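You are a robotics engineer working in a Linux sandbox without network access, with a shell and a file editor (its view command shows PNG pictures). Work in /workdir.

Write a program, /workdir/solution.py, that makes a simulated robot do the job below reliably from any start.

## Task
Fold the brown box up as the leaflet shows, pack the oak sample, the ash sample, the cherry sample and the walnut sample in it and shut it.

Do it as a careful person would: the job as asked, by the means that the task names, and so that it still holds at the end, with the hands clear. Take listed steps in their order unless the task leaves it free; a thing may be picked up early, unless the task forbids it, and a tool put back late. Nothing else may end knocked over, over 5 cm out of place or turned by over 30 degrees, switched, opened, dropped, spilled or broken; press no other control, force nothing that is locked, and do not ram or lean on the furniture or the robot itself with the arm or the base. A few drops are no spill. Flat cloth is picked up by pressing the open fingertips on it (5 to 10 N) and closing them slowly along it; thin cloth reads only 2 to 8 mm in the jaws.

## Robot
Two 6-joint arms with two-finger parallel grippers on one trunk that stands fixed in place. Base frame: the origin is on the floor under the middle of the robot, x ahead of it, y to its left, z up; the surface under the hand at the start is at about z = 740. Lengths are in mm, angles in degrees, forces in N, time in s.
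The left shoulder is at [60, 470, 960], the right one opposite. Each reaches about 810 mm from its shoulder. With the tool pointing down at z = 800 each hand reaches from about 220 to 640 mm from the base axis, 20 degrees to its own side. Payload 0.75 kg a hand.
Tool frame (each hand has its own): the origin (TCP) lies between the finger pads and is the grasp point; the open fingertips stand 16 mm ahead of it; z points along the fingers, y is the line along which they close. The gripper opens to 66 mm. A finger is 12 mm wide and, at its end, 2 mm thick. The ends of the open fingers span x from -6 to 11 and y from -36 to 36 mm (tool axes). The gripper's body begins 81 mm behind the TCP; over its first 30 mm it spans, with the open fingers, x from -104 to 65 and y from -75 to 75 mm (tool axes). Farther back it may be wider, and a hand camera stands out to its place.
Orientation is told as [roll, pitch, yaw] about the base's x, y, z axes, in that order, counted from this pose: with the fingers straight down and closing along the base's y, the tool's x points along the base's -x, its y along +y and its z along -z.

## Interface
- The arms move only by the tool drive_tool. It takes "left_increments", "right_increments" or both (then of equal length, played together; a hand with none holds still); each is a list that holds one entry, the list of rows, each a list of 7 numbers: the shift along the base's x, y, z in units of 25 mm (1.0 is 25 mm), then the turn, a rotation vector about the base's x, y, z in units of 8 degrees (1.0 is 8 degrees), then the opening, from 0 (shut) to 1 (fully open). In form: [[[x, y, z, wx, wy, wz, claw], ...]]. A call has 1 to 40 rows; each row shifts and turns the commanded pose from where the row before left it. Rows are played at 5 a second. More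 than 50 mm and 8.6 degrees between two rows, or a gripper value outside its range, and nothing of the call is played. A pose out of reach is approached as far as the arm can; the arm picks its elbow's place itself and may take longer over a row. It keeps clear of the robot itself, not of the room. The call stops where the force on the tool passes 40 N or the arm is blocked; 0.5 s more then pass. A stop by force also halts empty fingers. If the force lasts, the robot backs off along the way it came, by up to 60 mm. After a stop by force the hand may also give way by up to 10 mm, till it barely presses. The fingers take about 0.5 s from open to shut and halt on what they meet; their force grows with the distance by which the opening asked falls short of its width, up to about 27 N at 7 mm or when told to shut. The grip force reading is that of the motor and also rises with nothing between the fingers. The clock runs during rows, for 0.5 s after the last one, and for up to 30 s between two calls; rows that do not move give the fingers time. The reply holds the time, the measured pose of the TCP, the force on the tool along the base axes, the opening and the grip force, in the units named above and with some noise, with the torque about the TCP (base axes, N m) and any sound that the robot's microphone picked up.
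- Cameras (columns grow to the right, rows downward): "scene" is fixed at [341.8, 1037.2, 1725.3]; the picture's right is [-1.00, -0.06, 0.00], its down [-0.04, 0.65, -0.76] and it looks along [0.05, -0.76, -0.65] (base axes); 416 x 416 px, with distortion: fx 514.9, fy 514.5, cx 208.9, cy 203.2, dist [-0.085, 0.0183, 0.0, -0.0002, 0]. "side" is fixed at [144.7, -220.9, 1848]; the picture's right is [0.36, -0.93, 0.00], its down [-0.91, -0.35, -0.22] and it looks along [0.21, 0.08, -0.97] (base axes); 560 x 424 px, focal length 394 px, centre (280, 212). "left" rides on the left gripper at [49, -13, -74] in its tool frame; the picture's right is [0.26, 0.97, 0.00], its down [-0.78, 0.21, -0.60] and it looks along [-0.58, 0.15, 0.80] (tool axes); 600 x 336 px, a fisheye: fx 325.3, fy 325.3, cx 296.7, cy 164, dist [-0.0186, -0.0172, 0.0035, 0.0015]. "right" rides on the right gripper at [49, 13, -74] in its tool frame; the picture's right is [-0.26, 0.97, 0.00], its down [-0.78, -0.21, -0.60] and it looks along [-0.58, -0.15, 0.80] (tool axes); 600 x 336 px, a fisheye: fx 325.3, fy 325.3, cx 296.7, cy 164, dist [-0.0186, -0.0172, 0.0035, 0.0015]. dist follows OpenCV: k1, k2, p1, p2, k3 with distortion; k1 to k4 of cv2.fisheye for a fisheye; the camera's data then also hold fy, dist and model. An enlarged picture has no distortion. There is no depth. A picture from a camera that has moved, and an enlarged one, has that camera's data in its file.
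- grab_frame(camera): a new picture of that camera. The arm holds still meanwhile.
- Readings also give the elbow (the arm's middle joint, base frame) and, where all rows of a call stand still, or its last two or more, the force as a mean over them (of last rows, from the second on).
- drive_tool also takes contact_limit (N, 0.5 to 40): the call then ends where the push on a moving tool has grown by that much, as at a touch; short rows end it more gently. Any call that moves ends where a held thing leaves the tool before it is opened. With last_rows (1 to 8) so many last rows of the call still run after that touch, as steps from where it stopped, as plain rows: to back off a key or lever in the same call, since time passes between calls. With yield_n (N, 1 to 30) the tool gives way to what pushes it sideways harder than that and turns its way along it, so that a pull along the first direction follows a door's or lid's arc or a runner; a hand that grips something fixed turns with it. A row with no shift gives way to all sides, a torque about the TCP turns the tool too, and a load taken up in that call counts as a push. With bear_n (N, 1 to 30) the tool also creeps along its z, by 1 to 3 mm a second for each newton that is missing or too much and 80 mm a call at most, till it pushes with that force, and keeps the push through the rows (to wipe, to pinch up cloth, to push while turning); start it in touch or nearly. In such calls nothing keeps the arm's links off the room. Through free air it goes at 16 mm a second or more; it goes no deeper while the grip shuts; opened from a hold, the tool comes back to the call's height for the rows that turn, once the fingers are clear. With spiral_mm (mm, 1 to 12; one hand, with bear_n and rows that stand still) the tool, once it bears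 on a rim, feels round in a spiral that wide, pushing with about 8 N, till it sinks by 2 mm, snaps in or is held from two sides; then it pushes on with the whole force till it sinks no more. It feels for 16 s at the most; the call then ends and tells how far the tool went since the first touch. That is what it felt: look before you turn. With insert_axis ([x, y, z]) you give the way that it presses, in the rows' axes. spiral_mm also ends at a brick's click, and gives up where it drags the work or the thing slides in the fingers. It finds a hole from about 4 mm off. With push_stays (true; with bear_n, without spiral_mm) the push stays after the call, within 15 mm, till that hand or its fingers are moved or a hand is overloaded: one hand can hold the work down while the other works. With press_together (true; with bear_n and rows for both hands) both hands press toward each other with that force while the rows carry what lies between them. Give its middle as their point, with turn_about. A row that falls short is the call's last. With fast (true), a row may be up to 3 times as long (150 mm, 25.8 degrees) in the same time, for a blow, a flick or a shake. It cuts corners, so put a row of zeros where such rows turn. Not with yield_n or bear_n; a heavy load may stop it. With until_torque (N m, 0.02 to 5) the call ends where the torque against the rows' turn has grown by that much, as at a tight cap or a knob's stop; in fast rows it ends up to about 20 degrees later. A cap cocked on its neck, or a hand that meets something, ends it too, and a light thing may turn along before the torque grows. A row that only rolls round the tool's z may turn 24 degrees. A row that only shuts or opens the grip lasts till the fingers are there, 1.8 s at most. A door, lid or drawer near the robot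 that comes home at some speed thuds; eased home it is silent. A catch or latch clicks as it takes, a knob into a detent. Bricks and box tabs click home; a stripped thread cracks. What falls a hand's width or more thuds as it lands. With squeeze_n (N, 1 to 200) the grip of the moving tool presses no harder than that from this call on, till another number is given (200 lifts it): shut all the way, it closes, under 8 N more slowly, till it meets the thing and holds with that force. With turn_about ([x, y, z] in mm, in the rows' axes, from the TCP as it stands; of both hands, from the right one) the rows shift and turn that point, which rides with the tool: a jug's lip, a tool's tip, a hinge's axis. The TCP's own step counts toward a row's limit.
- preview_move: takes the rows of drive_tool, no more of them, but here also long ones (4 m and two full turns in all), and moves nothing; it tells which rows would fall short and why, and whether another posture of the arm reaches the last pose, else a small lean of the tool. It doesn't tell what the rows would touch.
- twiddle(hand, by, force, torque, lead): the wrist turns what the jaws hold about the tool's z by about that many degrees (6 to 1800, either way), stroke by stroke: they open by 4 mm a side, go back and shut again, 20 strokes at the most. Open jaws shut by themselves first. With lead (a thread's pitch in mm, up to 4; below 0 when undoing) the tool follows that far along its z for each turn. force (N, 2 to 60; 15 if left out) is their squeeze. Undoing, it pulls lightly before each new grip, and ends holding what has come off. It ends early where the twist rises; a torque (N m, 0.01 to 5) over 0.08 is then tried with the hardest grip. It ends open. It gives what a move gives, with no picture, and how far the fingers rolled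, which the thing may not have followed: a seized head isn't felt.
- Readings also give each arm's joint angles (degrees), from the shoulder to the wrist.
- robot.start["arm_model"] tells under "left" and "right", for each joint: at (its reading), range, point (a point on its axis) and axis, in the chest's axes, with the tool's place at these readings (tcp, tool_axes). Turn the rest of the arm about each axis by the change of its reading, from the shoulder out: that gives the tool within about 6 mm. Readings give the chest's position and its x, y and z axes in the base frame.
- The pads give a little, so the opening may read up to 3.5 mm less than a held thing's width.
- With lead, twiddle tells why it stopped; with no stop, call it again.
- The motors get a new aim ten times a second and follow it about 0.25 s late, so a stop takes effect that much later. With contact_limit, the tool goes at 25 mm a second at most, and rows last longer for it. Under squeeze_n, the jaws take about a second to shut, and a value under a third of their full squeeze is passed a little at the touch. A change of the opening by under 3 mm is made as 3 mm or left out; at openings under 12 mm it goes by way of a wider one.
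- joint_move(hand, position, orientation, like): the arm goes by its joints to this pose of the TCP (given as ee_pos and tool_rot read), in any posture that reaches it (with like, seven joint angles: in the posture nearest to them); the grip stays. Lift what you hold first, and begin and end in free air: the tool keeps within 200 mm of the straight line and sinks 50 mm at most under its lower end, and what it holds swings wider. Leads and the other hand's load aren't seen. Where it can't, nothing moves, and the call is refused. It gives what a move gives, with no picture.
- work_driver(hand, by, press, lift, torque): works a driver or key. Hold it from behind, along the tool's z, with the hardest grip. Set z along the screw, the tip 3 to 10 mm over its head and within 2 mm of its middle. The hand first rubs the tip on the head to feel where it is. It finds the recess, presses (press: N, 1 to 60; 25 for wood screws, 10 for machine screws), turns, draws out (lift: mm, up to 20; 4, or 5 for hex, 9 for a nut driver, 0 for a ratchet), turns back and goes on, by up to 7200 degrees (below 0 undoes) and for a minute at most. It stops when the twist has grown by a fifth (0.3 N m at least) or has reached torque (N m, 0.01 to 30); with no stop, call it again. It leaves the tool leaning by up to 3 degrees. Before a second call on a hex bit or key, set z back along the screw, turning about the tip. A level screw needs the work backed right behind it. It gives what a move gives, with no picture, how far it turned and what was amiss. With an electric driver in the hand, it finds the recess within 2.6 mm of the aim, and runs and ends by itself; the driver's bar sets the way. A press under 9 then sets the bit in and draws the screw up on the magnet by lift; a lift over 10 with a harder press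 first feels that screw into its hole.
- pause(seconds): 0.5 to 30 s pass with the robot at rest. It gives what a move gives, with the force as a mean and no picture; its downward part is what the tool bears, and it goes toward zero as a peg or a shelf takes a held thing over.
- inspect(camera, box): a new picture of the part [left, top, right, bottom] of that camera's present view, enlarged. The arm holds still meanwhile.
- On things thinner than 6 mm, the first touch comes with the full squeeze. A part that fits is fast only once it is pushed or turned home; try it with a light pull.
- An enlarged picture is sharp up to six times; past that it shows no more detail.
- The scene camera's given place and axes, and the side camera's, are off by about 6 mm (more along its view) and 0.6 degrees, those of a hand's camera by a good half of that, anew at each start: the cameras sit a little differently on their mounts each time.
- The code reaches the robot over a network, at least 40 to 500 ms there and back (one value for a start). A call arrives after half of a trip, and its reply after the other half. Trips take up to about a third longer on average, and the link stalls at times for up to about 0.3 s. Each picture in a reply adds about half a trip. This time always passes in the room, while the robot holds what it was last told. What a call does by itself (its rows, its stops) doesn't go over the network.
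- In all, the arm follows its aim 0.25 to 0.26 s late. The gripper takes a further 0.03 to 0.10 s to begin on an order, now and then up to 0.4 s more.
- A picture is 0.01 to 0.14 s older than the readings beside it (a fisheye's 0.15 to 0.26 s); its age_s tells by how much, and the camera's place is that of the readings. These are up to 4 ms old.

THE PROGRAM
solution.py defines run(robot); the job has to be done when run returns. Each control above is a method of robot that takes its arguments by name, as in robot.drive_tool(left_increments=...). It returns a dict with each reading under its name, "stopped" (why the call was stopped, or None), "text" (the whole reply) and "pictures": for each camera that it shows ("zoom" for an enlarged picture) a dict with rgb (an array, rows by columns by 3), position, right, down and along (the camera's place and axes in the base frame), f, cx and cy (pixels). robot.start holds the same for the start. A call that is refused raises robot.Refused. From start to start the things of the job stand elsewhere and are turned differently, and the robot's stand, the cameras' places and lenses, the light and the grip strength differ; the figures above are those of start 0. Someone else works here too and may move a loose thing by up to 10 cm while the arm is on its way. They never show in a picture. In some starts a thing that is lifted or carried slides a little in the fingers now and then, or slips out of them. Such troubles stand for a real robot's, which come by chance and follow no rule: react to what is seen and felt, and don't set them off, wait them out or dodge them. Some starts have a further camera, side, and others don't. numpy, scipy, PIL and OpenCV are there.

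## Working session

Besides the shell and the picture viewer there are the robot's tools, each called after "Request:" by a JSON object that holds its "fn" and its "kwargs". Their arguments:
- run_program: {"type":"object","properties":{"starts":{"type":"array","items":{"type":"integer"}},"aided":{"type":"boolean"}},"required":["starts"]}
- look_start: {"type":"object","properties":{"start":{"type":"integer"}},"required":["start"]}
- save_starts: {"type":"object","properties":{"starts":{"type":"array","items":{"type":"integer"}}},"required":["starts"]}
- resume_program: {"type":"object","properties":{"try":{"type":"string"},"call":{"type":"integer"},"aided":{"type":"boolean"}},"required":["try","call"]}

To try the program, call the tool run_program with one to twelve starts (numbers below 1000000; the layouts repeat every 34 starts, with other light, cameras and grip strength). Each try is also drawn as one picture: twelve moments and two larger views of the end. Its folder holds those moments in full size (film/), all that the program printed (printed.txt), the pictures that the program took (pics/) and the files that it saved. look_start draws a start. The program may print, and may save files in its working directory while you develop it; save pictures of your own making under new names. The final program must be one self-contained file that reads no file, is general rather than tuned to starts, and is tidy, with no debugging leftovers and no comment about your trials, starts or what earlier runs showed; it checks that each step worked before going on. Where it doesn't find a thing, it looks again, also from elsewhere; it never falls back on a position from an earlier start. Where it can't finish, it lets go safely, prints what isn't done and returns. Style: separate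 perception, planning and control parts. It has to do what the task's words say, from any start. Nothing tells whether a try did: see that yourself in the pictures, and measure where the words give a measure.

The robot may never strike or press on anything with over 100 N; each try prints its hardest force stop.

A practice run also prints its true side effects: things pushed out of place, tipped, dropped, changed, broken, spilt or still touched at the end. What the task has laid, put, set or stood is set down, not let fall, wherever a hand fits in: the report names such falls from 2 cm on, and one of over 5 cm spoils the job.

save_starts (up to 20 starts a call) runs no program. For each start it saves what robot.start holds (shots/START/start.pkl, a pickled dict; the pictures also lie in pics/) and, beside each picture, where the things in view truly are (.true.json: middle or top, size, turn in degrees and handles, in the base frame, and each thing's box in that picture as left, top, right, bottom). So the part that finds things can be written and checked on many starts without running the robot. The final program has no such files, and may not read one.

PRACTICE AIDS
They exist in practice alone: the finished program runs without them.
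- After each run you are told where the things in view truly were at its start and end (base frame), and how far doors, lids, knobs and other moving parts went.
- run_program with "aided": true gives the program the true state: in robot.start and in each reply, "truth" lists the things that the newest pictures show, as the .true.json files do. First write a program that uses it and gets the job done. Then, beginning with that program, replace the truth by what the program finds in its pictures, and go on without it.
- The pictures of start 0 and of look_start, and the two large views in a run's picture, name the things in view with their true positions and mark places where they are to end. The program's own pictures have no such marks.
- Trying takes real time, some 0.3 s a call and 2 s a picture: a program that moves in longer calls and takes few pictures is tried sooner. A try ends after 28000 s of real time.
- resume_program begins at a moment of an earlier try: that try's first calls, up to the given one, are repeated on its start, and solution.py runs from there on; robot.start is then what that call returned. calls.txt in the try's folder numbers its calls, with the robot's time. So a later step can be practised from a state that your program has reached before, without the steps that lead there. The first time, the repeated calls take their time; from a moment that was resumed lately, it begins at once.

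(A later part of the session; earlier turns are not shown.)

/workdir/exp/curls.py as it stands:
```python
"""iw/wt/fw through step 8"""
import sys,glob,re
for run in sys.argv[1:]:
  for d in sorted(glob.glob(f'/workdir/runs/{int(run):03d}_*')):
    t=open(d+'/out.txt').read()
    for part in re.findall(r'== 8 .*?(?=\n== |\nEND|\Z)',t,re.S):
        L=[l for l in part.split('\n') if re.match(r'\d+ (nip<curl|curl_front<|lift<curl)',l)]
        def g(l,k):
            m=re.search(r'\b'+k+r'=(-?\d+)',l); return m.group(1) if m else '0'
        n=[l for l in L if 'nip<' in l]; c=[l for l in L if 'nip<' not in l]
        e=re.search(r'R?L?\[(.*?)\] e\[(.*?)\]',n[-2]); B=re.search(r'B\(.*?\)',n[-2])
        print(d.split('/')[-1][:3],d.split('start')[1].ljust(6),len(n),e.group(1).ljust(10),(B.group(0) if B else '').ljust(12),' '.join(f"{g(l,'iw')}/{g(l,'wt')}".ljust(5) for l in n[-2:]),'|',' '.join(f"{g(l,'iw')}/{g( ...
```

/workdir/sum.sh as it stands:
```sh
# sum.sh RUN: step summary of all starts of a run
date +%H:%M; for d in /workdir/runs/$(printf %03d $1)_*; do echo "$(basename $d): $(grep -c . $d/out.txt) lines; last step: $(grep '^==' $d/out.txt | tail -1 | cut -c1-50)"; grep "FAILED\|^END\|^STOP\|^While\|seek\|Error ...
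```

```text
truly, at the start (base frame, mm): brown box middle [426.0, -78.0, 741.0], turned -10.0 degrees; oak sample middle [338.0, 358.0, 750.0], turned -99.0 degrees; brown box inside top [426.0, -77.0, 743.0], turned -10.0 degrees; ash sample middle [455.0, -431.0, 750.0], turned 85.0 degrees; cherry sample middle [430.0, 377.0, 750.0], turned -61.0 degrees; walnut sample middle [664.0, -274.0, 750.0], turned 73.0 degrees; brown box left front ear middle [296.0, -175.0, 741.0], turned to -0.0 degrees (shut 90.0, open 0.0); brown box left side middle [316.0, -59.0, 741.0], turned to 0.0 degrees (shut 90.0, open 0.0); brown box front wall middle [406.0, -193.0, 741.0], turned to -0.0 degrees (shut 90.0, open 0.0); brown box wall top middle [401.0, -221.0, 741.0], turned to -0.0 degrees (shut 90.0, open 0.0); brown box inner wall middle [397.0, -249.0, 741.0], turned to 0.0 degrees (shut 90.0, open 0.0); brown box left lid wing middle [365.0, 167.0, 741.0], turned to 0.0 degrees (shut 90.0, open 0.0); brown box left back ear middle [336.0, 55.0, 741.0], turned to 0.0 degrees (shut 90.0, open 0.0); brown box right front ear middle [516.0, -213.0, 741.0], turned to -0.0 degrees (shut 90.0, open 0.0); brown box back wall middle [446.0, 37.0, 741.0], turned to -0.0 degrees (shut 90.0, open 0.0); brown box right side middle [536.0, -97.0, 741.0], turned to 0.0 degrees (shut 90.0, open 0.0)
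truly, at the end (base frame, mm): brown box middle [394.0, -58.0, 741.0], turned -1.0 degrees; cherry sample middle [365.0, -9.0, 753.0], turned -91.0 degrees; walnut sample middle [363.0, -89.0, 753.0], turned 88.0 degrees; brown box wall top middle [393.0, -146.0, 791.0], turned to 91.2 degrees (shut 90.0, open 0.0); brown box lid flap middle [393.0, -138.0, 770.0], turned to 87.0 degrees (shut 90.0, open 0.0); brown box front wall middle [393.0, -150.0, 767.0], turned to 89.4 degrees (shut 90.0, open 0.0); brown box inner wall middle [393.0, -143.0, 767.0], turned to 88.0 degrees (shut 90.0, open 0.0); brown box lid middle [394.0, -51.0, 791.0], turned to 92.7 degrees (shut 90.0, open 0.0); brown box right lid wing middle [472.0, -55.0, 772.0], turned to 101.9 degrees (shut 90.0, open 0.0); brown box left lid wing middle [316.0, -53.0, 772.0], turned to 99.9 degrees (shut 90.0, open 0.0); brown box right side middle [481.0, -59.0, 767.0], turned to 89.3 degrees (shut 90.0, open 0.0); brown box left side middle [308.0, -57.0, 767.0], turned to 89.3 degrees (shut 90.0, open 0.0); brown box back wall middle [395.0, 35.0, 767.0], turned to 87.5 degrees (shut 90.0, open 0.0); leaflet middle [737.0, 47.0, 873.0], turned -85.0 degrees
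truly, parts that move: brown box left front ear turns from 90 (shut) to 0 (open) degrees: -0 at the start, -25.9 to 141.5 on the way, 89.6 at the end; brown box left side turns from 90 (shut) to 0 (open) degrees: 0 at the start, 0 to 145.6 on the way, 89.3 at the end; brown box front wall turns from 90 (shut) to 0 (open) degrees: -0 at the start, -0.2 to 90.5 on the way, 89.4 at the end; brown box wall top turns from 90 (shut) to 0 (open) degrees: -0 at the start, -0 to 114.2 on the way, 91.2 at the end; brown box inner wall turns from 90 (shut) to 0 (open) degrees: 0 at the start, -0.9 to 110.7 on the way, 88 at the end; brown box left lid wing turns from 90 (shut) to 0 (open) degrees: 0 at the start, 0 to 169.5 on the way, 99.9 at the end; brown box left back ear turns from 90 (shut) to 0 (open) degrees: 0 at the start, -25.9 to 151 on the way, 89.4 at the end; brown box right front ear turns from 90 (shut) to 0 (open) degrees: -0 at the start, -30.8 to 150.7 on the way, 89.6 at the end

start 520952: the program ran to its end; ended at 904 s after 406 calls; force stops 0; side effects: none; picture: runs/073_start520952/film.png
truly, at the start (base frame, mm): brown box middle [378.0, -18.0, 741.0], turned 8.0 degrees; oak sample middle [435.0, 376.0, 750.0], turned -59.0 degrees; brown box inside top [378.0, -17.0, 743.0], turned 8.0 degrees; ash sample middle [278.0, -448.0, 750.0], turned -92.0 degrees; cherry sample middle [536.0, 299.0, 750.0], turned 92.0 degrees; walnut sample middle [534.0, -368.0, 750.0], turned -165.0 degrees; brown box wall top middle [398.0, -162.0, 741.0], turned to -0.0 degrees (shut 90.0, open 0.0); brown box inner wall middle [402.0, -190.0, 741.0], turned to 0.0 degrees (shut 90.0, open 0.0); brown box front wall middle [394.0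, -134.0, 741.0], turned to -0.0 degrees (shut 90.0, open 0.0); brown box left front ear middle [284.0, -150.0, 741.0], turned to -0.0 degrees (shut 90.0, open 0.0); brown box right front ear middle [505.0, -119.0, 741.0], turned to -0.0 degrees (shut 90.0, open 0.0); brown box lid middle [346.0, 208.0, 741.0], turned to 0.0 degrees (shut 90.0, open 0.0); brown box back wall middle [362.0, 97.0, 741.0], turned to -0.0 degrees (shut 90.0, open 0.0); brown box left lid wing middle [245.0, 197.0, 741.0], turned to 0.0 degrees (shut 90.0, open 0.0); brown box left side middle [267.0, -34.0, 741.0], turned to 0.0 degrees (shut 90.0, open 0.0); brown box left back ear middle [251.0, 81.0, 741.0], turned to 0.0 degrees (shut 90.0, open 0.0)
truly, at the end (base frame, mm): cherry sample middle [361.0, -14.0, 753.0], turned 92.0 degrees; walnut sample middle [364.0, -99.0, 753.0], turned -89.0 degrees; brown box wall top middle [398.0, -152.0, 792.0], turned to 90.5 degrees (shut 90.0, open 0.0); brown box lid flap middle [398.0, -143.0, 771.0], turned to 87.1 degrees (shut 90.0, open 0.0); brown box front wall middle [398.0, -155.0, 767.0], turned to 89.4 degrees (shut 90.0, open 0.0); brown box inner wall middle [398.0, -148.0, 767.0], turned to 88.7 degrees (shut 90.0, open 0.0); brown box lid middle [395.0, -56.0, 791.0], turned to 92.5 degrees (shut 90.0, open 0.0); brown box right lid wing middle [473.0, -57.0, 772.0], turned to 101.6 degrees (shut 90.0, open 0.0); brown box left lid wing middle [316.0, -62.0, 772.0], turned to 99.2 degrees (shut 90.0, open 0.0); brown box right side middle [482.0, -60.0, 767.0], turned to 89.3 degrees (shut 90.0, open 0.0); brown box left side middle [308.0, -66.0, 767.0], turned to 89.3 degrees (shut 90.0, open 0.0); brown box back wall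 middle [392.0, 30.0, 767.0], turned to 87.5 degrees (shut 90.0, open 0.0); leaflet middle [715.0, -15.0, 873.0], turned -73.0 degrees
truly, parts that move: brown box wall top turns from 90 (shut) to 0 (open) degrees: -0 at the start, -0 to 111.5 on the way, 90.5 at the end; brown box inner wall turns from 90 (shut) to 0 (open) degrees: 0 at the start, -1.5 to 112 on the way, 88.7 at the end; brown box front wall turns from 90 (shut) to 0 (open) degrees: -0 at the start, -0.3 to 90.5 on the way, 89.4 at the end; brown box left front ear turns from 90 (shut) to 0 (open) degrees: -0 at the start, -26 to 142.4 on the way, 89.6 at the end; brown box right front ear turns from 90 (shut) to 0 (open) degrees: -0 at the start, -21.4 to 149.3 on the way, 89.6 at the end; brown box lid turns from 90 (shut) to 0 (open) degrees: 0 at the start, -0.9 to 92.5 on the way, 92.5 at the end; brown box back wall turns from 90 (shut) to 0 (open) degrees: -0 at the start, -0.3 to 90.5 on the way, 87.5 at the end; brown box left lid wing turns from 90 (shut) to 0 (open) degrees: 0 at the start, 0 to 168.8 on the way, 99.2 at the end

start 599255: the program ran to its end; ended at 917 s after 414 calls; force stops 0; side effects: none; picture: runs/073_start599255/film.png
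truly, at the start (base frame, mm): brown box middle [377.0, -136.0, 741.0], turned 24.0 degrees; oak sample middle [487.0, 379.0, 750.0], turned -68.0 degrees; brown box inside top [376.0, -134.0, 743.0], turned 24.0 degrees; ash sample middle [479.0, -383.0, 750.0], turned 66.0 degrees; cherry sample middle [328.0, 257.0, 750.0], turned 127.0 degrees; walnut sample middle [362.0, -437.0, 750.0], turned -137.0 degrees; brown box front wall middle [425.0, -243.0, 741.0], turned to -0.0 degrees (shut 90.0, open 0.0); brown box left front ear middle [323.0, -289.0, 741.0], turned to -0.0 degrees (shut 90.0, open 0.0); brown box left side middle [275.0, -182.0, 741.0], turned to 0.0 degrees (shut 90.0, open 0.0); brown box wall top middle [436.0, -268.0, 741.0], turned to -0.0 degrees (shut 90.0, open 0.0); brown box inner wall middle [448.0, -294.0, 741.0], turned to 0.0 degrees (shut 90.0, open 0.0); brown box right front ear middle [527.0, -198.0, 741.0], turned to -0.0 degrees (shut 90.0, open 0.0); brown box right side middle [479.0, -90.0, 741.0], turned to 0.0 degrees (shut 90.0, open 0.0); brown box back wall middle [329.0, -29.0, 741.0], turned to -0.0 degrees (shut 90.0, open 0.0); brown box left back ear middle [228.0, -75.0, 741.0], turned to 0.0 degrees (shut 90.0, open 0.0); brown box lid middle [284.0, 72.0, 741.0], turned to 0.0 degrees (shut 90.0, open 0.0)
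truly, at the end (base frame, mm): cherry sample middle [360.0, -11.0, 753.0], turned 90.0 degrees; walnut sample middle [361.0, -98.0, 753.0], turned -91.0 degrees; brown box wall top middle [393.0, -152.0, 791.0], turned to 93.4 degrees (shut 90.0, open 0.0); brown box lid flap middle [393.0, -144.0, 768.0], turned to 86.4 degrees (shut 90.0, open 0.0); brown box front wall middle [393.0, -156.0, 767.0], turned to 89.5 degrees (shut 90.0, open 0.0); brown box inner wall middle [393.0, -148.0, 766.0], turned to 85.8 degrees (shut 90.0, open 0.0); brown box lid middle [392.0, -57.0, 790.0], turned to 93.3 degrees (shut 90.0, open 0.0); brown box right lid wing middle [470.0, -59.0, 771.0], turned to 101.8 degrees (shut 90.0, open 0.0); brown box left lid wing middle [313.0, -60.0, 771.0], turned to 99.0 degrees (shut 90.0, open 0.0); brown box right side middle [479.0, -63.0, 767.0], turned to 90.0 degrees (shut 90.0, open 0.0); brown box left side middle [305.0, -64.0, 767.0], turned to 89.6 degrees (shut 90.0, open 0.0); brown box back wall middle [391.0, 29.0, 767.0], turned to 87.6 degrees (shut 90.0, open 0.0); leaflet middle [703.0, -151.0, 873.0], turned -77.0 degrees
truly, parts that move: brown box front wall turns from 90 (shut) to 0 (open) degrees: -0 at the start, -0.3 to 90.5 on the way, 89.5 at the end; brown box left front ear turns from 90 (shut) to 0 (open) degrees: -0 at the start, -28.6 to 143.1 on the way, 89.6 at the end; brown box left side turns from 90 (shut) to 0 (open) degrees: 0 at the start, 0 to 147 on the way, 89.6 at the end; brown box wall top turns from 90 (shut) to 0 (open) degrees: -0 at the start, -0 to 112.5 on the way, 93.4 at the end; brown box inner wall turns from 90 (shut) to 0 (open) degrees: 0 at the start, -1.5 to 111.3 on the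 way, 85.8 at the end; brown box right front ear turns from 90 (shut) to 0 (open) degrees: -0 at the start, -71.2 to 149.1 on the way, 89.6 at the end; brown box right side turns from 90 (shut) to 0 (open) degrees: 0 at the start, 0 to 158.7 on the way, 90 at the end; brown box back wall turns from 90 (shut) to 0 (open) degrees: -0 at the start, -0.2 to 90.5 on the way, 87.6 at the end

start 503852: the program ran to its end; ended at 1031 s after 435 calls; force stops 0; side effects: none; picture: runs/073_start503852/film.png
truly, at the start (base frame, mm): brown box middle [366.0, -114.0, 741.0], turned -32.0 degrees; oak sample middle [450.0, 451.0, 750.0], turned 125.0 degrees; brown box inside top [367.0, -112.0, 743.0], turned -32.0 degrees; ash sample middle [393.0, -412.0, 750.0], turned -64.0 degrees; cherry sample middle [268.0, 170.0, 750.0], turned 12.0 degrees; walnut sample middle [649.0, -422.0, 750.0], turned 133.0 degrees; brown box left back ear middle [332.0, 44.0, 741.0], turned to 0.0 degrees (shut 90.0, open 0.0); brown box left lid wing middle [401.0, 137.0, 741.0], turned to 0.0 degrees (shut 90.0, open 0.0); brown box wall top middle [290.0, -238.0, 741.0], turned to -0.0 degrees (shut 90.0, open 0.0); brown box front wall middle [305.0, -213.0, 741.0], turned to -0.0 degrees (shut 90.0, open 0.0); brown box inner wall middle [276.0, -261.0, 741.0], turned to 0.0 degrees (shut 90.0, open 0.0); brown box right front ear middle [400.0, -272.0, 741.0], turned to -0.0 degrees (shut 90.0, open 0.0); brown box back wall middle [427.0, -14.0, 741.0], turned to -0.0 degrees (shut 90.0, open 0.0); brown box lid middle [485.0, 81.0, 741.0], turned to 0.0 degrees (shut 90.0, open 0.0); brown box left side middle [271.0, -55.0, 741.0], turned to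 0.0 degrees (shut 90.0, open 0.0); brown box right side middle [461.0, -172.0, 741.0], turned to 0.0 degrees (shut 90.0, open 0.0)
truly, at the end (base frame, mm): brown box middle [400.0, -71.0, 741.0], turned 0.0 degrees; cherry sample middle [370.0, -31.0, 753.0], turned -90.0 degrees; walnut sample middle [368.0, -104.0, 753.0], turned -90.0 degrees; brown box wall top middle [400.0, -160.0, 792.0], turned to 89.2 degrees (shut 90.0, open 0.0); brown box lid flap middle [400.0, -152.0, 770.0], turned to 86.9 degrees (shut 90.0, open 0.0); brown box front wall middle [400.0, -163.0, 767.0], turned to 89.4 degrees (shut 90.0, open 0.0); brown box inner wall middle [400.0, -156.0, 767.0], turned to 90.0 degrees (shut 90.0, open 0.0); brown box lid middle [400.0, -64.0, 791.0], turned to 92.8 degrees (shut 90.0, open 0.0); brown box right lid wing middle [478.0, -67.0, 772.0], turned to 102.0 degrees (shut 90.0, open 0.0); brown box left lid wing middle [320.0, -68.0, 772.0], turned to 98.2 degrees (shut 90.0, open 0.0); brown box left side middle [313.0, -72.0, 767.0], turned to 89.3 degrees (shut 90.0, open 0.0); brown box right side middle [486.0, -71.0, 767.0], turned to 89.3 degrees (shut 90.0, open 0.0); brown box back wall middle [399.0, 21.0, 767.0], turned to 87.5 degrees (shut 90.0, open 0.0); leaflet middle [768.0, -125.0, 873.0], turned -83.0 degrees
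truly, parts that move: brown box left back ear turns from 90 (shut) to 0 (open) degrees: 0 at the start, -26.2 to 154 on the way, 89.5 at the end; brown box left lid wing turns from 90 (shut) to 0 (open) degrees: 0 at the start, 0 to 166.2 on the way, 98.2 at the end; brown box wall top turns from 90 (shut) to 0 (open) degrees: -0 at the start, -0 to 111.4 on the way, 89.2 at the end; brown box front wall turns from 90 (shut) to 0 (open) degrees: -0 at the start, -0.2 to 90.5 on the way, 89.4 at the end; brown box inner wall turns from 90 (shut) to 0 (open) degrees: 0 at the start, -1.5 to 107.6 on the way, 90 at the end; brown box right front ear turns from 90 (shut) to 0 (open) degrees: -0 at the start, -36.5 to 148 on the way, 89.6 at the end; brown box back wall turns from 90 (shut) to 0 (open) degrees: -0 at the start, -0.2 to 90.5 on the way, 87.5 at the end; brown box lid turns from 90 (shut) to 0 (open) degrees: 0 at the start, -0.9 to 92.8 on the way, 92.8 at the end

start 387778: the program ran to its end; ended at 970 s after 406 calls; force stops 0; side effects: none; picture: runs/073_start387778/film.png
truly, at the start (base frame, mm): brown box middle [433.0, -95.0, 741.0], turned 4.0 degrees; oak sample middle [307.0, 380.0, 750.0], turned 78.0 degrees; brown box inside top [433.0, -93.0, 743.0], turned 4.0 degrees; ash sample middle [304.0, -338.0, 750.0], turned -121.0 degrees; cherry sample middle [506.0, 308.0, 750.0], turned -62.0 degrees; walnut sample middle [547.0, -351.0, 750.0], turned 16.0 degrees; brown box left front ear middle [330.0, -219.0, 741.0], turned to -0.0 degrees (shut 90.0, open 0.0); brown box left lid wing middle [317.0, 130.0, 741.0], turned to 0.0 degrees (shut 90.0, open 0.0); brown box front wall middle [441.0, -211.0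, 741.0], turned to -0.0 degrees (shut 90.0, open 0.0); brown box wall top middle [443.0, -239.0, 741.0], turned to -0.0 degrees (shut 90.0, open 0.0); brown box lid middle [418.0, 133.0, 741.0], turned to 0.0 degrees (shut 90.0, open 0.0); brown box left side middle [322.0, -102.0, 741.0], turned to 0.0 degrees (shut 90.0, open 0.0); brown box left back ear middle [314.0, 14.0, 741.0], turned to 0.0 degrees (shut 90.0, open 0.0); brown box inner wall middle [445.0, -267.0, 741.0], turned to 0.0 degrees (shut 90.0, open 0.0); brown box back wall middle [426.0, 22.0, 741.0], turned to -0.0 degrees (shut 90.0, open 0.0); brown box lid flap middle [411.0, 240.0, 741.0], turned to 0.0 degrees (shut 90.0, open 0.0)
truly, at the end (base frame, mm): brown box middle [392.0, -65.0, 741.0], turned -2.0 degrees; cherry sample middle [363.0, -13.0, 753.0], turned -93.0 degrees; walnut sample middle [360.0, -95.0, 753.0], turned 87.0 degrees; brown box wall top middle [389.0, -153.0, 792.0], turned to 89.7 degrees (shut 90.0, open 0.0); brown box lid flap middle [389.0, -145.0, 770.0], turned to 87.0 degrees (shut 90.0, open 0.0); brown box front wall middle [389.0, -156.0, 767.0], turned to 89.4 degrees (shut 90.0, open 0.0); brown box inner wall middle [389.0, -149.0, 767.0], turned to 89.5 degrees (shut 90.0, open 0.0); brown box lid middle [392.0, -58.0, 791.0], turned to 92.7 degrees (shut 90.0, open 0.0); brown box right lid wing middle [470.0, -64.0, 772.0], turned to 102.1 degrees (shut 90.0, open 0.0); brown box left lid wing middle [314.0, -58.0, 772.0], turned to 101.7 degrees (shut 90.0, open 0.0); brown box right side middle [479.0, -68.0, 767.0], turned to 89.3 degrees (shut 90.0, open 0.0); brown box left side middle [305.0, -61.0, 767.0], turned to 89.3 degrees (shut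 90.0, open 0.0); brown box back wall middle [395.0, 28.0, 767.0], turned to 87.5 degrees (shut 90.0, open 0.0); leaflet middle [748.0, -155.0, 873.0], turned -77.0 degrees
truly, parts that move: brown box left front ear turns from 90 (shut) to 0 (open) degrees: -0 at the start, -28.5 to 141.2 on the way, 89.6 at the end; brown box left lid wing turns from 90 (shut) to 0 (open) degrees: 0 at the start, 0 to 172 on the way, 101.7 at the end; brown box front wall turns from 90 (shut) to 0 (open) degrees: -0 at the start, -0.2 to 90.5 on the way, 89.4 at the end; brown box wall top turns from 90 (shut) to 0 (open) degrees: -0 at the start, -0 to 109.3 on the way, 89.7 at the end; brown box lid turns from 90 (shut) to 0 (open) degrees: 0 at the start, -0.9 to 92.7 on the way, 92.7 at the end; brown box left side turns from 90 (shut) to 0 (open) degrees: 0 at the start, 0 to 147 on the way, 89.3 at the end; brown box left back ear turns from 90 (shut) to 0 (open) degrees: 0 at the start, -28.4 to 153.2 on the way, 89.4 at the end; brown box inner wall turns from 90 (shut) to 0 (open) degrees: 0 at the start, -1.4 to 107.9 on the way, 89.5 at the end

start 116025: the program ran to its end; ended at 974 s after 463 calls; force stops 0; side effects: none; picture: runs/073_start116025/film.png
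truly, at the start (base frame, mm): brown box middle [338.0, -18.0, 741.0], turned 167.0 degrees; oak sample middle [486.0, 413.0, 750.0], turned 109.0 degrees; brown box inside top [337.0, -19.0, 743.0], turned 167.0 degrees; ash sample middle [461.0, -334.0, 750.0], turned -145.0 degrees; cherry sample middle [246.0, 212.0, 750.0], turned 1.0 degrees; walnut sample middle [447.0, -457.0, 750.0], turned 121.0 degrees; brown box back wall middle [312.0, -132.0, 741.0], turned to -0.0 degrees (shut 90.0, open 0.0); brown box right front ear middle [255.0, 122.0, 741.0], turned to -0.0 degrees (shut 90.0, open 0.0); brown box left back ear middle [421.0, -156.0, 741.0], turned to 0.0 degrees (shut 90.0, open 0.0); brown box lid middle [287.0, -240.0, 741.0], turned to 0.0 degrees (shut 90.0, open 0.0); brown box right back ear middle [203.0, -106.0, 741.0], turned to 0.0 degrees (shut 90.0, open 0.0); brown box front wall middle [363.0, 96.0, 741.0], turned to -0.0 degrees (shut 90.0, open 0.0); brown box right side middle [229.0, 7.0, 741.0], turned to 0.0 degrees (shut 90.0, open 0.0); brown box wall top middle [370.0, 124.0, 741.0], turned to -0.0 degrees (shut 90.0, open 0.0); brown box left lid wing middle [386.0, -266.0, 741.0], turned to 0.0 degrees (shut 90.0, open 0.0); brown box inner wall middle [376.0, 151.0, 741.0], turned to 0.0 degrees (shut 90.0, open 0.0)
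truly, at the end (base frame, mm): brown box middle [397.0, 67.0, 741.0], turned 178.0 degrees; brown box wall top middle [400.0, 155.0, 792.0], turned to 89.4 degrees (shut 90.0, open 0.0); brown box lid flap middle [400.0, 147.0, 768.0], turned to 86.3 degrees (shut 90.0, open 0.0); brown box front wall middle [400.0, 159.0, 767.0], turned to 89.4 degrees (shut 90.0, open 0.0); brown box inner wall middle [400.0, 152.0, 767.0], turned to 89.8 degrees (shut 90.0, open 0.0); brown box lid middle [397.0, 60.0, 790.0], turned to 93.4 degrees (shut 90.0, open 0.0); brown box left lid wing middle [475.0, 60.0, 771.0], turned to 101.5 degrees (shut 90.0, open 0.0); brown box right lid wing middle [318.0, 66.0, 771.0], turned to 100.4 degrees (shut 90.0, open 0.0); brown box left side middle [484.0, 64.0, 767.0], turned to 89.4 degrees (shut 90.0, open 0.0); brown box right side middle [310.0, 70.0, 767.0], turned to 89.4 degrees (shut 90.0, open 0.0); brown box back wall middle [394.0, -26.0, 767.0], turned to 87.6 degrees (shut 90.0, open 0.0); leaflet middle [725.0, -31.0, 873.0], turned -98.0 degrees
truly, parts that move: brown box back wall turns from 90 (shut) to 0 (open) degrees: -0 at the start, -0.2 to 90.5 on the way, 87.6 at the end; brown box right front ear turns from 90 (shut) to 0 (open) degrees: -0 at the start, -27.9 to 141.6 on the way, 89.6 at the end; brown box left back ear turns from 90 (shut) to 0 (open) degrees: 0 at the start, -28.5 to 149.4 on the way, 89.4 at the end; brown box lid turns from 90 (shut) to 0 (open) degrees: 0 at the start, -0.9 to 93.4 on the way, 93.4 at the end; brown box right back ear turns from 90 (shut) to 0 (open) degrees: 0 at the start, -27.9 to 156.2 on the way, 89.5 at the end; brown box front wall turns from 90 (shut) to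 0 (open) degrees: -0 at the start, -0.2 to 90.6 on the way, 89.4 at the end; brown box right side turns from 90 (shut) to 0 (open) degrees: 0 at the start, 0 to 146.8 on the way, 89.4 at the end; brown box wall top turns from 90 (shut) to 0 (open) degrees: -0 at the start, -0 to 110.2 on the way, 89.4 at the end

start 630378: the program ran to its end; ended at 901 s after 403 calls; force stops 0; side effects: none; picture: runs/073_start630378/film.png
truly, at the start (base frame, mm): brown box middle [425.0, 42.0, 741.0], turned -176.0 degrees; oak sample middle [490.0, 362.0, 750.0], turned -153.0 degrees; brown box inside top [425.0, 41.0, 743.0], turned -176.0 degrees; ash sample middle [432.0, -441.0, 750.0], turned -91.0 degrees; cherry sample middle [378.0, 518.0, 750.0], turned 39.0 degrees; walnut sample middle [648.0, -359.0, 750.0], turned -98.0 degrees; brown box inner wall middle [412.0, 215.0, 741.0], turned to 0.0 degrees (shut 90.0, open 0.0); brown box wall top middle [414.0, 187.0, 741.0], turned to -0.0 degrees (shut 90.0, open 0.0); brown box front wall middle [416.0, 159.0, 741.0], turned to -0.0 degrees (shut 90.0, open 0.0); brown box right front ear middle [305.0, 151.0, 741.0], turned to -0.0 degrees (shut 90.0, open 0.0); brown box left front ear middle [527.0, 168.0, 741.0], turned to -0.0 degrees (shut 90.0, open 0.0); brown box right side middle [313.0, 34.0, 741.0], turned to 0.0 degrees (shut 90.0, open 0.0); brown box right back ear middle [322.0, -82.0, 741.0], turned to 0.0 degrees (shut 90.0, open 0.0); brown box left side middle [536.0, 51.0, 741.0], turned to 0.0 degrees (shut 90.0, open 0.0); brown box right lid wing middle [341.0, -196.0, 741.0], turned to 0.0 degrees (shut 90.0, open 0.0); brown box back wall middle [434.0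, -74.0, 741.0], turned to -0.0 degrees (shut 90.0, open 0.0)
truly, at the end (base frame, mm): brown box middle [407.0, 61.0, 741.0], turned -179.0 degrees; brown box wall top middle [405.0, 150.0, 792.0], turned to 88.1 degrees (shut 90.0, open 0.0); brown box lid flap middle [405.0, 141.0, 771.0], turned to 87.2 degrees (shut 90.0, open 0.0); brown box front wall middle [405.0, 153.0, 767.0], turned to 89.4 degrees (shut 90.0, open 0.0); brown box lid middle [407.0, 54.0, 791.0], turned to 92.5 degrees (shut 90.0, open 0.0); brown box right lid wing middle [328.0, 56.0, 772.0], turned to 97.7 degrees (shut 90.0, open 0.0); brown box left side middle [494.0, 63.0, 767.0], turned to 89.3 degrees (shut 90.0, open 0.0); brown box right side middle [320.0, 60.0, 767.0], turned to 89.3 degrees (shut 90.0, open 0.0); brown box back wall middle [409.0, -31.0, 767.0], turned to 87.5 degrees (shut 90.0, open 0.0); leaflet middle [739.0, 118.0, 873.0], turned -99.0 degrees
truly, parts that move: brown box inner wall turns from 90 (shut) to 0 (open) degrees: 0 at the start, -1.5 to 110 on the way, 91 at the end; brown box wall top turns from 90 (shut) to 0 (open) degrees: -0 at the start, -0 to 112 on the way, 88.1 at the end; brown box front wall turns from 90 (shut) to 0 (open) degrees: -0 at the start, -0.2 to 90.5 on the way, 89.4 at the end; brown box right front ear turns from 90 (shut) to 0 (open) degrees: -0 at the start, -16.7 to 139.4 on the way, 89.6 at the end; brown box left front ear turns from 90 (shut) to 0 (open) degrees: -0 at the start, -40.5 to 149.4 on the way, 89.6 at the end; brown box right side turns from 90 (shut) to 0 (open) degrees: 0 at the start, 0 to 142.2 on the way, 89.3 at the end; brown box right back ear turns from 90 (shut) to 0 (open) degrees: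 0 at the start, -16.7 to 151.2 on the way, 89.4 at the end; brown box left side turns from 90 (shut) to 0 (open) degrees: 0 at the start, 0 to 149.9 on the way, 89.3 at the end

start 887228: the program ran to its end; ended at 898 s after 420 calls; force stops 0; side effects: none; picture: runs/073_start887228/film.png
truly, at the start (base frame, mm): brown box middle [440.0, 14.0, 741.0], turned -170.0 degrees; oak sample middle [307.0, 247.0, 750.0], turned -8.0 degrees; brown box inside top [441.0, 12.0, 743.0], turned -170.0 degrees; ash sample middle [484.0, -466.0, 750.0], turned 29.0 degrees; cherry sample middle [496.0, 326.0, 750.0], turned -113.0 degrees; walnut sample middle [311.0, -475.0, 750.0], turned -152.0 degrees; brown box right lid wing middle [382.0, -232.0, 741.0], turned to 0.0 degrees (shut 90.0, open 0.0); brown box right back ear middle [351.0, -121.0, 741.0], turned to 0.0 degrees (shut 90.0, open 0.0); brown box lid middle [481.0, -211.0, 741.0], turned to 0.0 degrees (shut 90.0, open 0.0); brown box back wall middle [461.0, -101.0, 741.0], turned to -0.0 degrees (shut 90.0, open 0.0); brown box right front ear middle [310.0, 109.0, 741.0], turned to -0.0 degrees (shut 90.0, open 0.0); brown box front wall middle [419.0, 129.0, 741.0], turned to -0.0 degrees (shut 90.0, open 0.0); brown box lid flap middle [500.0, -316.0, 741.0], turned to 0.0 degrees (shut 90.0, open 0.0); brown box wall top middle [414.0, 157.0, 741.0], turned to -0.0 degrees (shut 90.0, open 0.0); brown box right side middle [330.0, -6.0, 741.0], turned to 0.0 degrees (shut 90.0, open 0.0); brown box inner wall middle [409.0, 184.0, 741.0], turned to 0.0 degrees (shut 90.0, open 0.0)
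truly, at the end (base frame, mm): brown box middle [401.0, 64.0, 741.0], turned -180.0 degrees; brown box wall top middle [401.0, 152.0, 792.0], turned to 84.4 degrees (shut 90.0, open 0.0); brown box inner wall middle [401.0, 149.0, 768.0], turned to 94.8 degrees (shut 90.0, open 0.0); brown box front wall middle [401.0, 156.0, 767.0], turned to 89.5 degrees (shut 90.0, open 0.0); brown box lid flap middle [401.0, 144.0, 767.0], turned to 86.1 degrees (shut 90.0, open 0.0); brown box lid middle [401.0, 57.0, 790.0], turned to 93.6 degrees (shut 90.0, open 0.0); brown box left lid wing middle [479.0, 60.0, 770.0], turned to 101.5 degrees (shut 90.0, open 0.0); brown box left side middle [487.0, 64.0, 767.0], turned to 89.5 degrees (shut 90.0, open 0.0); brown box right lid wing middle [321.0, 60.0, 770.0], turned to 97.2 degrees (shut 90.0, open 0.0); brown box right side middle [314.0, 64.0, 767.0], turned to 89.5 degrees (shut 90.0, open 0.0); brown box back wall middle [401.0, -29.0, 767.0], turned to 87.6 degrees (shut 90.0, open 0.0)
truly, parts that move: brown box right lid wing turns from 90 (shut) to 0 (open) degrees: 0 at the start, 0 to 165.8 on the way, 97.2 at the end; brown box right back ear turns from 90 (shut) to 0 (open) degrees: 0 at the start, -22.9 to 152.5 on the way, 89.6 at the end; brown box lid turns from 90 (shut) to 0 (open) degrees: 0 at the start, -0.9 to 93.6 on the way, 93.6 at the end; brown box back wall turns from 90 (shut) to 0 (open) degrees: -0 at the start, -0.3 to 90.5 on the way, 87.6 at the end; brown box right front ear turns from 90 (shut) to 0 (open) degrees: -0 at the start, -22.9 to 138.2 on the way, 89.6 at the end; brown box front wall turns from 90 (shut) to 0 (open) degrees: -0 at the start, -0.2 to 90.5 on the way, 89.5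 at the end; brown box lid flap turns from 90 (shut) to 0 (open) degrees: 0 at the start, 0 to 106.5 on the way, 86.1 at the end; brown box wall top turns from 90 (shut) to 0 (open) degrees: -0 at the start, -0 to 105.5 on the way, 84.4 at the end

start 70706: the program ran to its end; ended at 930 s after 407 calls; force stops 0; side effects: none; picture: runs/073_start70706/film.png
truly, at the start (base frame, mm): brown box middle [353.0, -13.0, 741.0], turned 13.0 degrees; oak sample middle [230.0, 417.0, 750.0], turned -60.0 degrees; brown box inside top [352.0, -12.0, 743.0], turned 13.0 degrees; ash sample middle [317.0, -298.0, 750.0], turned 31.0 degrees; cherry sample middle [536.0, 398.0, 750.0], turned 47.0 degrees; walnut sample middle [416.0, -437.0, 750.0], turned 121.0 degrees; brown box right lid wing middle [400.0, 235.0, 741.0], turned to 0.0 degrees (shut 90.0, open 0.0); brown box lid middle [302.0, 209.0, 741.0], turned to 0.0 degrees (shut 90.0, open 0.0); brown box left front ear middle [270.0, -153.0, 741.0], turned to -0.0 degrees (shut 90.0, open 0.0); brown box front wall middle [379.0, -127.0, 741.0], turned to -0.0 degrees (shut 90.0, open 0.0); brown box wall top middle [385.0, -155.0, 741.0], turned to -0.0 degrees (shut 90.0, open 0.0); brown box right back ear middle [436.0, 125.0, 741.0], turned to 0.0 degrees (shut 90.0, open 0.0); brown box inner wall middle [391.0, -182.0, 741.0], turned to 0.0 degrees (shut 90.0, open 0.0); brown box back wall middle [327.0, 101.0, 741.0], turned to -0.0 degrees (shut 90.0, open 0.0); brown box left side middle [244.0, -38.0, 741.0], turned to 0.0 degrees (shut 90.0, open 0.0); brown box lid flap middle [278.0, 314.0, 741.0], turned to 0.0 degrees (shut 90.0, open 0.0)
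truly, at the end (base frame, mm): brown box middle [399.0, -60.0, 741.0], turned 2.0 degrees; brown box inside top [399.0, -58.0, 743.0], turned 2.0 degrees; cherry sample middle [366.0, -13.0, 753.0], turned -88.0 degrees; walnut sample middle [369.0, -94.0, 753.0], turned -88.0 degrees; brown box wall top middle [402.0, -149.0, 792.0], turned to 90.0 degrees (shut 90.0, open 0.0); brown box lid flap middle [402.0, -140.0, 768.0], turned to 86.4 degrees (shut 90.0, open 0.0); brown box front wall middle [402.0, -152.0, 767.0], turned to 89.4 degrees (shut 90.0, open 0.0); brown box inner wall middle [402.0, -145.0, 767.0], turned to 89.2 degrees (shut 90.0, open 0.0); brown box lid middle [399.0, -53.0, 790.0], turned to 93.4 degrees (shut 90.0, open 0.0); brown box right lid wing middle [477.0, -53.0, 771.0], turned to 101.4 degrees (shut 90.0, open 0.0); brown box left lid wing middle [320.0, -59.0, 771.0], turned to 99.5 degrees (shut 90.0, open 0.0); brown box right side middle [486.0, -57.0, 767.0], turned to 89.4 degrees (shut 90.0, open 0.0); brown box left side middle [312.0, -63.0, 767.0], turned to 89.4 degrees (shut 90.0, open 0.0); brown box back wall middle [396.0, 32.0, 767.0], turned to 87.6 degrees (shut 90.0, open 0.0); leaflet middle [665.0, -8.0, 873.0], turned -75.0 degrees
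truly, parts that move: brown box right lid wing turns from 90 (shut) to 0 (open) degrees: 0 at the start, 0 to 172 on the way, 101.4 at the end; brown box lid turns from 90 (shut) to 0 (open) degrees: 0 at the start, -1 to 93.4 on the way, 93.4 at the end; brown box left front ear turns from 90 (shut) to 0 (open) degrees: -0 at the start, -27.9 to 140.2 on the way, 89.6 at the end; brown box front wall turns from 90 (shut) to 0 (open) degrees: -0 at the start, -0.2 to 90.5 on the way, 89.4 at the end; brown box wall top turns from 90 (shut) to 0 (open) degrees: -0 at the start, -0 to 113 on the way, 90 at the end; brown box right back ear turns from 90 (shut) to 0 (open) degrees: 0 at the start, -33.8 to 150.9 on the way, 89.4 at the end; brown box inner wall turns from 90 (shut) to 0 (open) degrees: 0 at the start, -1.5 to 110.8 on the way, 89.2 at the end; brown box back wall turns from 90 (shut) to 0 (open) degrees: -0 at the start, -0.3 to 90.5 on the way, 87.6 at the end
```

```bash
cd /workdir && cp -r src src_bak_run73 && ./sum.sh 73 | grep -v "STOP.*left the tool" | cut -c1-260; python3 exp/curls.py 73
```

```text
18:41
073_start116025: 482 lines; last step: == 22 shutting the box real 1020 oak[429, 97, 753]
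END real 1114 clock 973 wt=89 lf=86 fw=89 iw=90 l=93 llw=102 rlw=100 ls=89 rs=89 bw=88 wal[363, 20, 753]-92/0
073_start330749: 444 lines; last step: == 22 shutting the box real 875 oak[436, -10, 753]
  seek [387 -66] -10 was [397. -66.   2.] | 
END real 982 clock 898 wt=90 lf=87 fw=89 iw=89 l=93 rlw=102 llw=100 rs=90 ls=89 bw=88 che[375, -9, 753]88/0 wal[370, -90, 753]88/0
073_start387778: 428 lines; last step: == 22 shutting the box real 966 oak[426, -13, 753]
END real 1065 clock 966 wt=90 lf=87 fw=89 iw=90 l=93 rlw=102 llw=102 rs=89 ls=89 bw=88 che[363, -13, 753]-93/0 wal[360, -95, 753]87/0
073_start472271: 455 lines; last step: == 22 shutting the box real 949 oak[424, -9, 753]-
  seek [437 -66] 10 was [397. -66.   2.] | 
END real 1038 clock 945 wt=95 lf=86 fw=90 iw=84 l=93 rlw=102 llw=100 rs=90 ls=90 bw=88 che[360, -9, 753]91/0 wal[365, -91, 753]91/0
073_start503852: 454 lines; last step: == 22 shutting the box real 999 oak[431, -17, 753]
  seek [397 -66] -6 was [397. -66.   2.] | 
END real 1094 clock 1028 wt=89 lf=87 fw=89 iw=90 l=93 rlw=102 llw=98 ls=89 rs=89 bw=88 che[370, -31, 753]-90/0 wal[368, -104, 753]-90/0
073_start504597: 427 lines; last step: == 22 shutting the box real 927 oak[428, -10, 753]
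  seek [407 -66] -2 was [397. -66.   2.] | 
END real 1027 clock 957 wt=91 lf=87 fw=89 iw=88 l=93 rlw=102 llw=100 rs=89 ls=89 bw=88 che[365, -9, 753]-91/0 wal[363, -89, 753]88/0
073_start520952: 424 lines; last step: == 22 shutting the box real 860 oak[422, -11, 753]
END real 966 clock 902 wt=90 lf=87 fw=89 iw=89 l=92 rlw=102 llw=99 rs=89 ls=89 bw=88 che[361, -14, 753]92/0 wal[364, -99, 753]-89/0
073_start583100: 424 lines; last step: == 22 shutting the box real 882 oak[427, -12, 753]
END real 972 clock 865 wt=91 lf=87 fw=89 iw=88 l=93 rlw=101 llw=100 rs=90 ls=89 bw=88 che[364, -19, 753]-87/0 wal[369, -99, 753]-87/0
073_start599255: 435 lines; last step: == 22 shutting the box real 919 oak[422, -13, 753]
END real 1010 clock 915 wt=93 lf=86 fw=90 iw=86 l=93 rlw=102 llw=99 rs=90 ls=90 bw=88 che[360, -11, 753]90/0 wal[361, -98, 753]-91/0
073_start630378: 424 lines; last step: == 22 shutting the box real 904 oak[437, 93, 753]9
END real 1015 clock 899 wt=88 lf=87 fw=89 iw=91 l=92 llw=101 rlw=98 ls=89 rs=89 bw=88 wal[376, 10, 753]-89/0
073_start70706: 425 lines; last step: == 22 shutting the box real 916 oak[430, -8, 753]-
END real 1008 clock 928 wt=90 lf=86 fw=89 iw=89 l=93 rlw=101 llw=100 rs=89 ls=89 bw=88 che[366, -13, 753]-88/0 wal[369, -94, 753]-88/0
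073_start887228: 440 lines; last step: == 22 shutting the box real 897 oak[431, 101, 753]
END real 1003 clock 896 wt=84 iw=95 fw=90 lf=86 l=94 llw=102 ls=90 rlw=97 rs=90 bw=88 wal[370, 17, 753]90/0
073 116025 5 -4 -137 2  B(-6,-1,1)   0/0   0/5   | 7/15  2/8   16/34 16/64 14/85 14/100 13/110 5/58 
073 330749 5 -1 -138 2  B(1,1,-0)    0/0   -2/5  | 8/17  1/8   14/35 12/72 11/90 10/102 10/112 2/59 
073 387778 5 -6 -137 0  B(-1,-2,-1)  0/0   -1/6  | 6/16  1/9   14/33 13/63 11/84 10/99 10/109 2/58 
073 472271 5 -1 -137 3  B(-7,1,-0)   0/0   0/6   | 7/15  3/8   15/34 16/64 14/84 14/100 13/111 5/58 
073 503852 5 -3 -137 1  B(-1,1,0)    0/0   -2/5  | 8/17  1/8   14/37 13/68 11/88 10/102 10/111 2/59 
073 504597 5 -2 -138 1  B(-2,5,1)    0/0   0/6   | 8/18  1/9   15/40 12/71 11/90 10/104 10/114 2/61 
073 520952 5 -4 -136 2  B(-10,-3,-0) 0/0   -2/5  | 8/16  1/8   15/38 12/69 11/88 10/102 10/112 2/59 
073 583100 5 -4 -137 1  B(7,0,1)     0/0   -2/6  | 8/18  1/9   14/40 12/70 11/90 10/105 10/113 2/59 
073 599255 5 -2 -138 2  B(-5,2,0)    0/0   -2/6  | 6/16  1/8   14/34 13/63 11/85 10/102 10/112 2/59 
073 630378 5 -3 -137 1  B(3,1,0)     0/0   -2/5  | 7/16  1/8   14/39 13/68 11/88 10/101 10/112 2/59 
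073 70706  5 -3 -137 2  B(-3,-1,-0)  0/0   -2/6  | 7/16  1/9   14/36 13/67 11/88 10/103 10/113 2/60 
073 887228 5 0 -137 2   B(-2,1,-0)   0/0   0/4   | 10/14 4/6   17/35 17/67 15/81 14/95 14/106 6/55 
```

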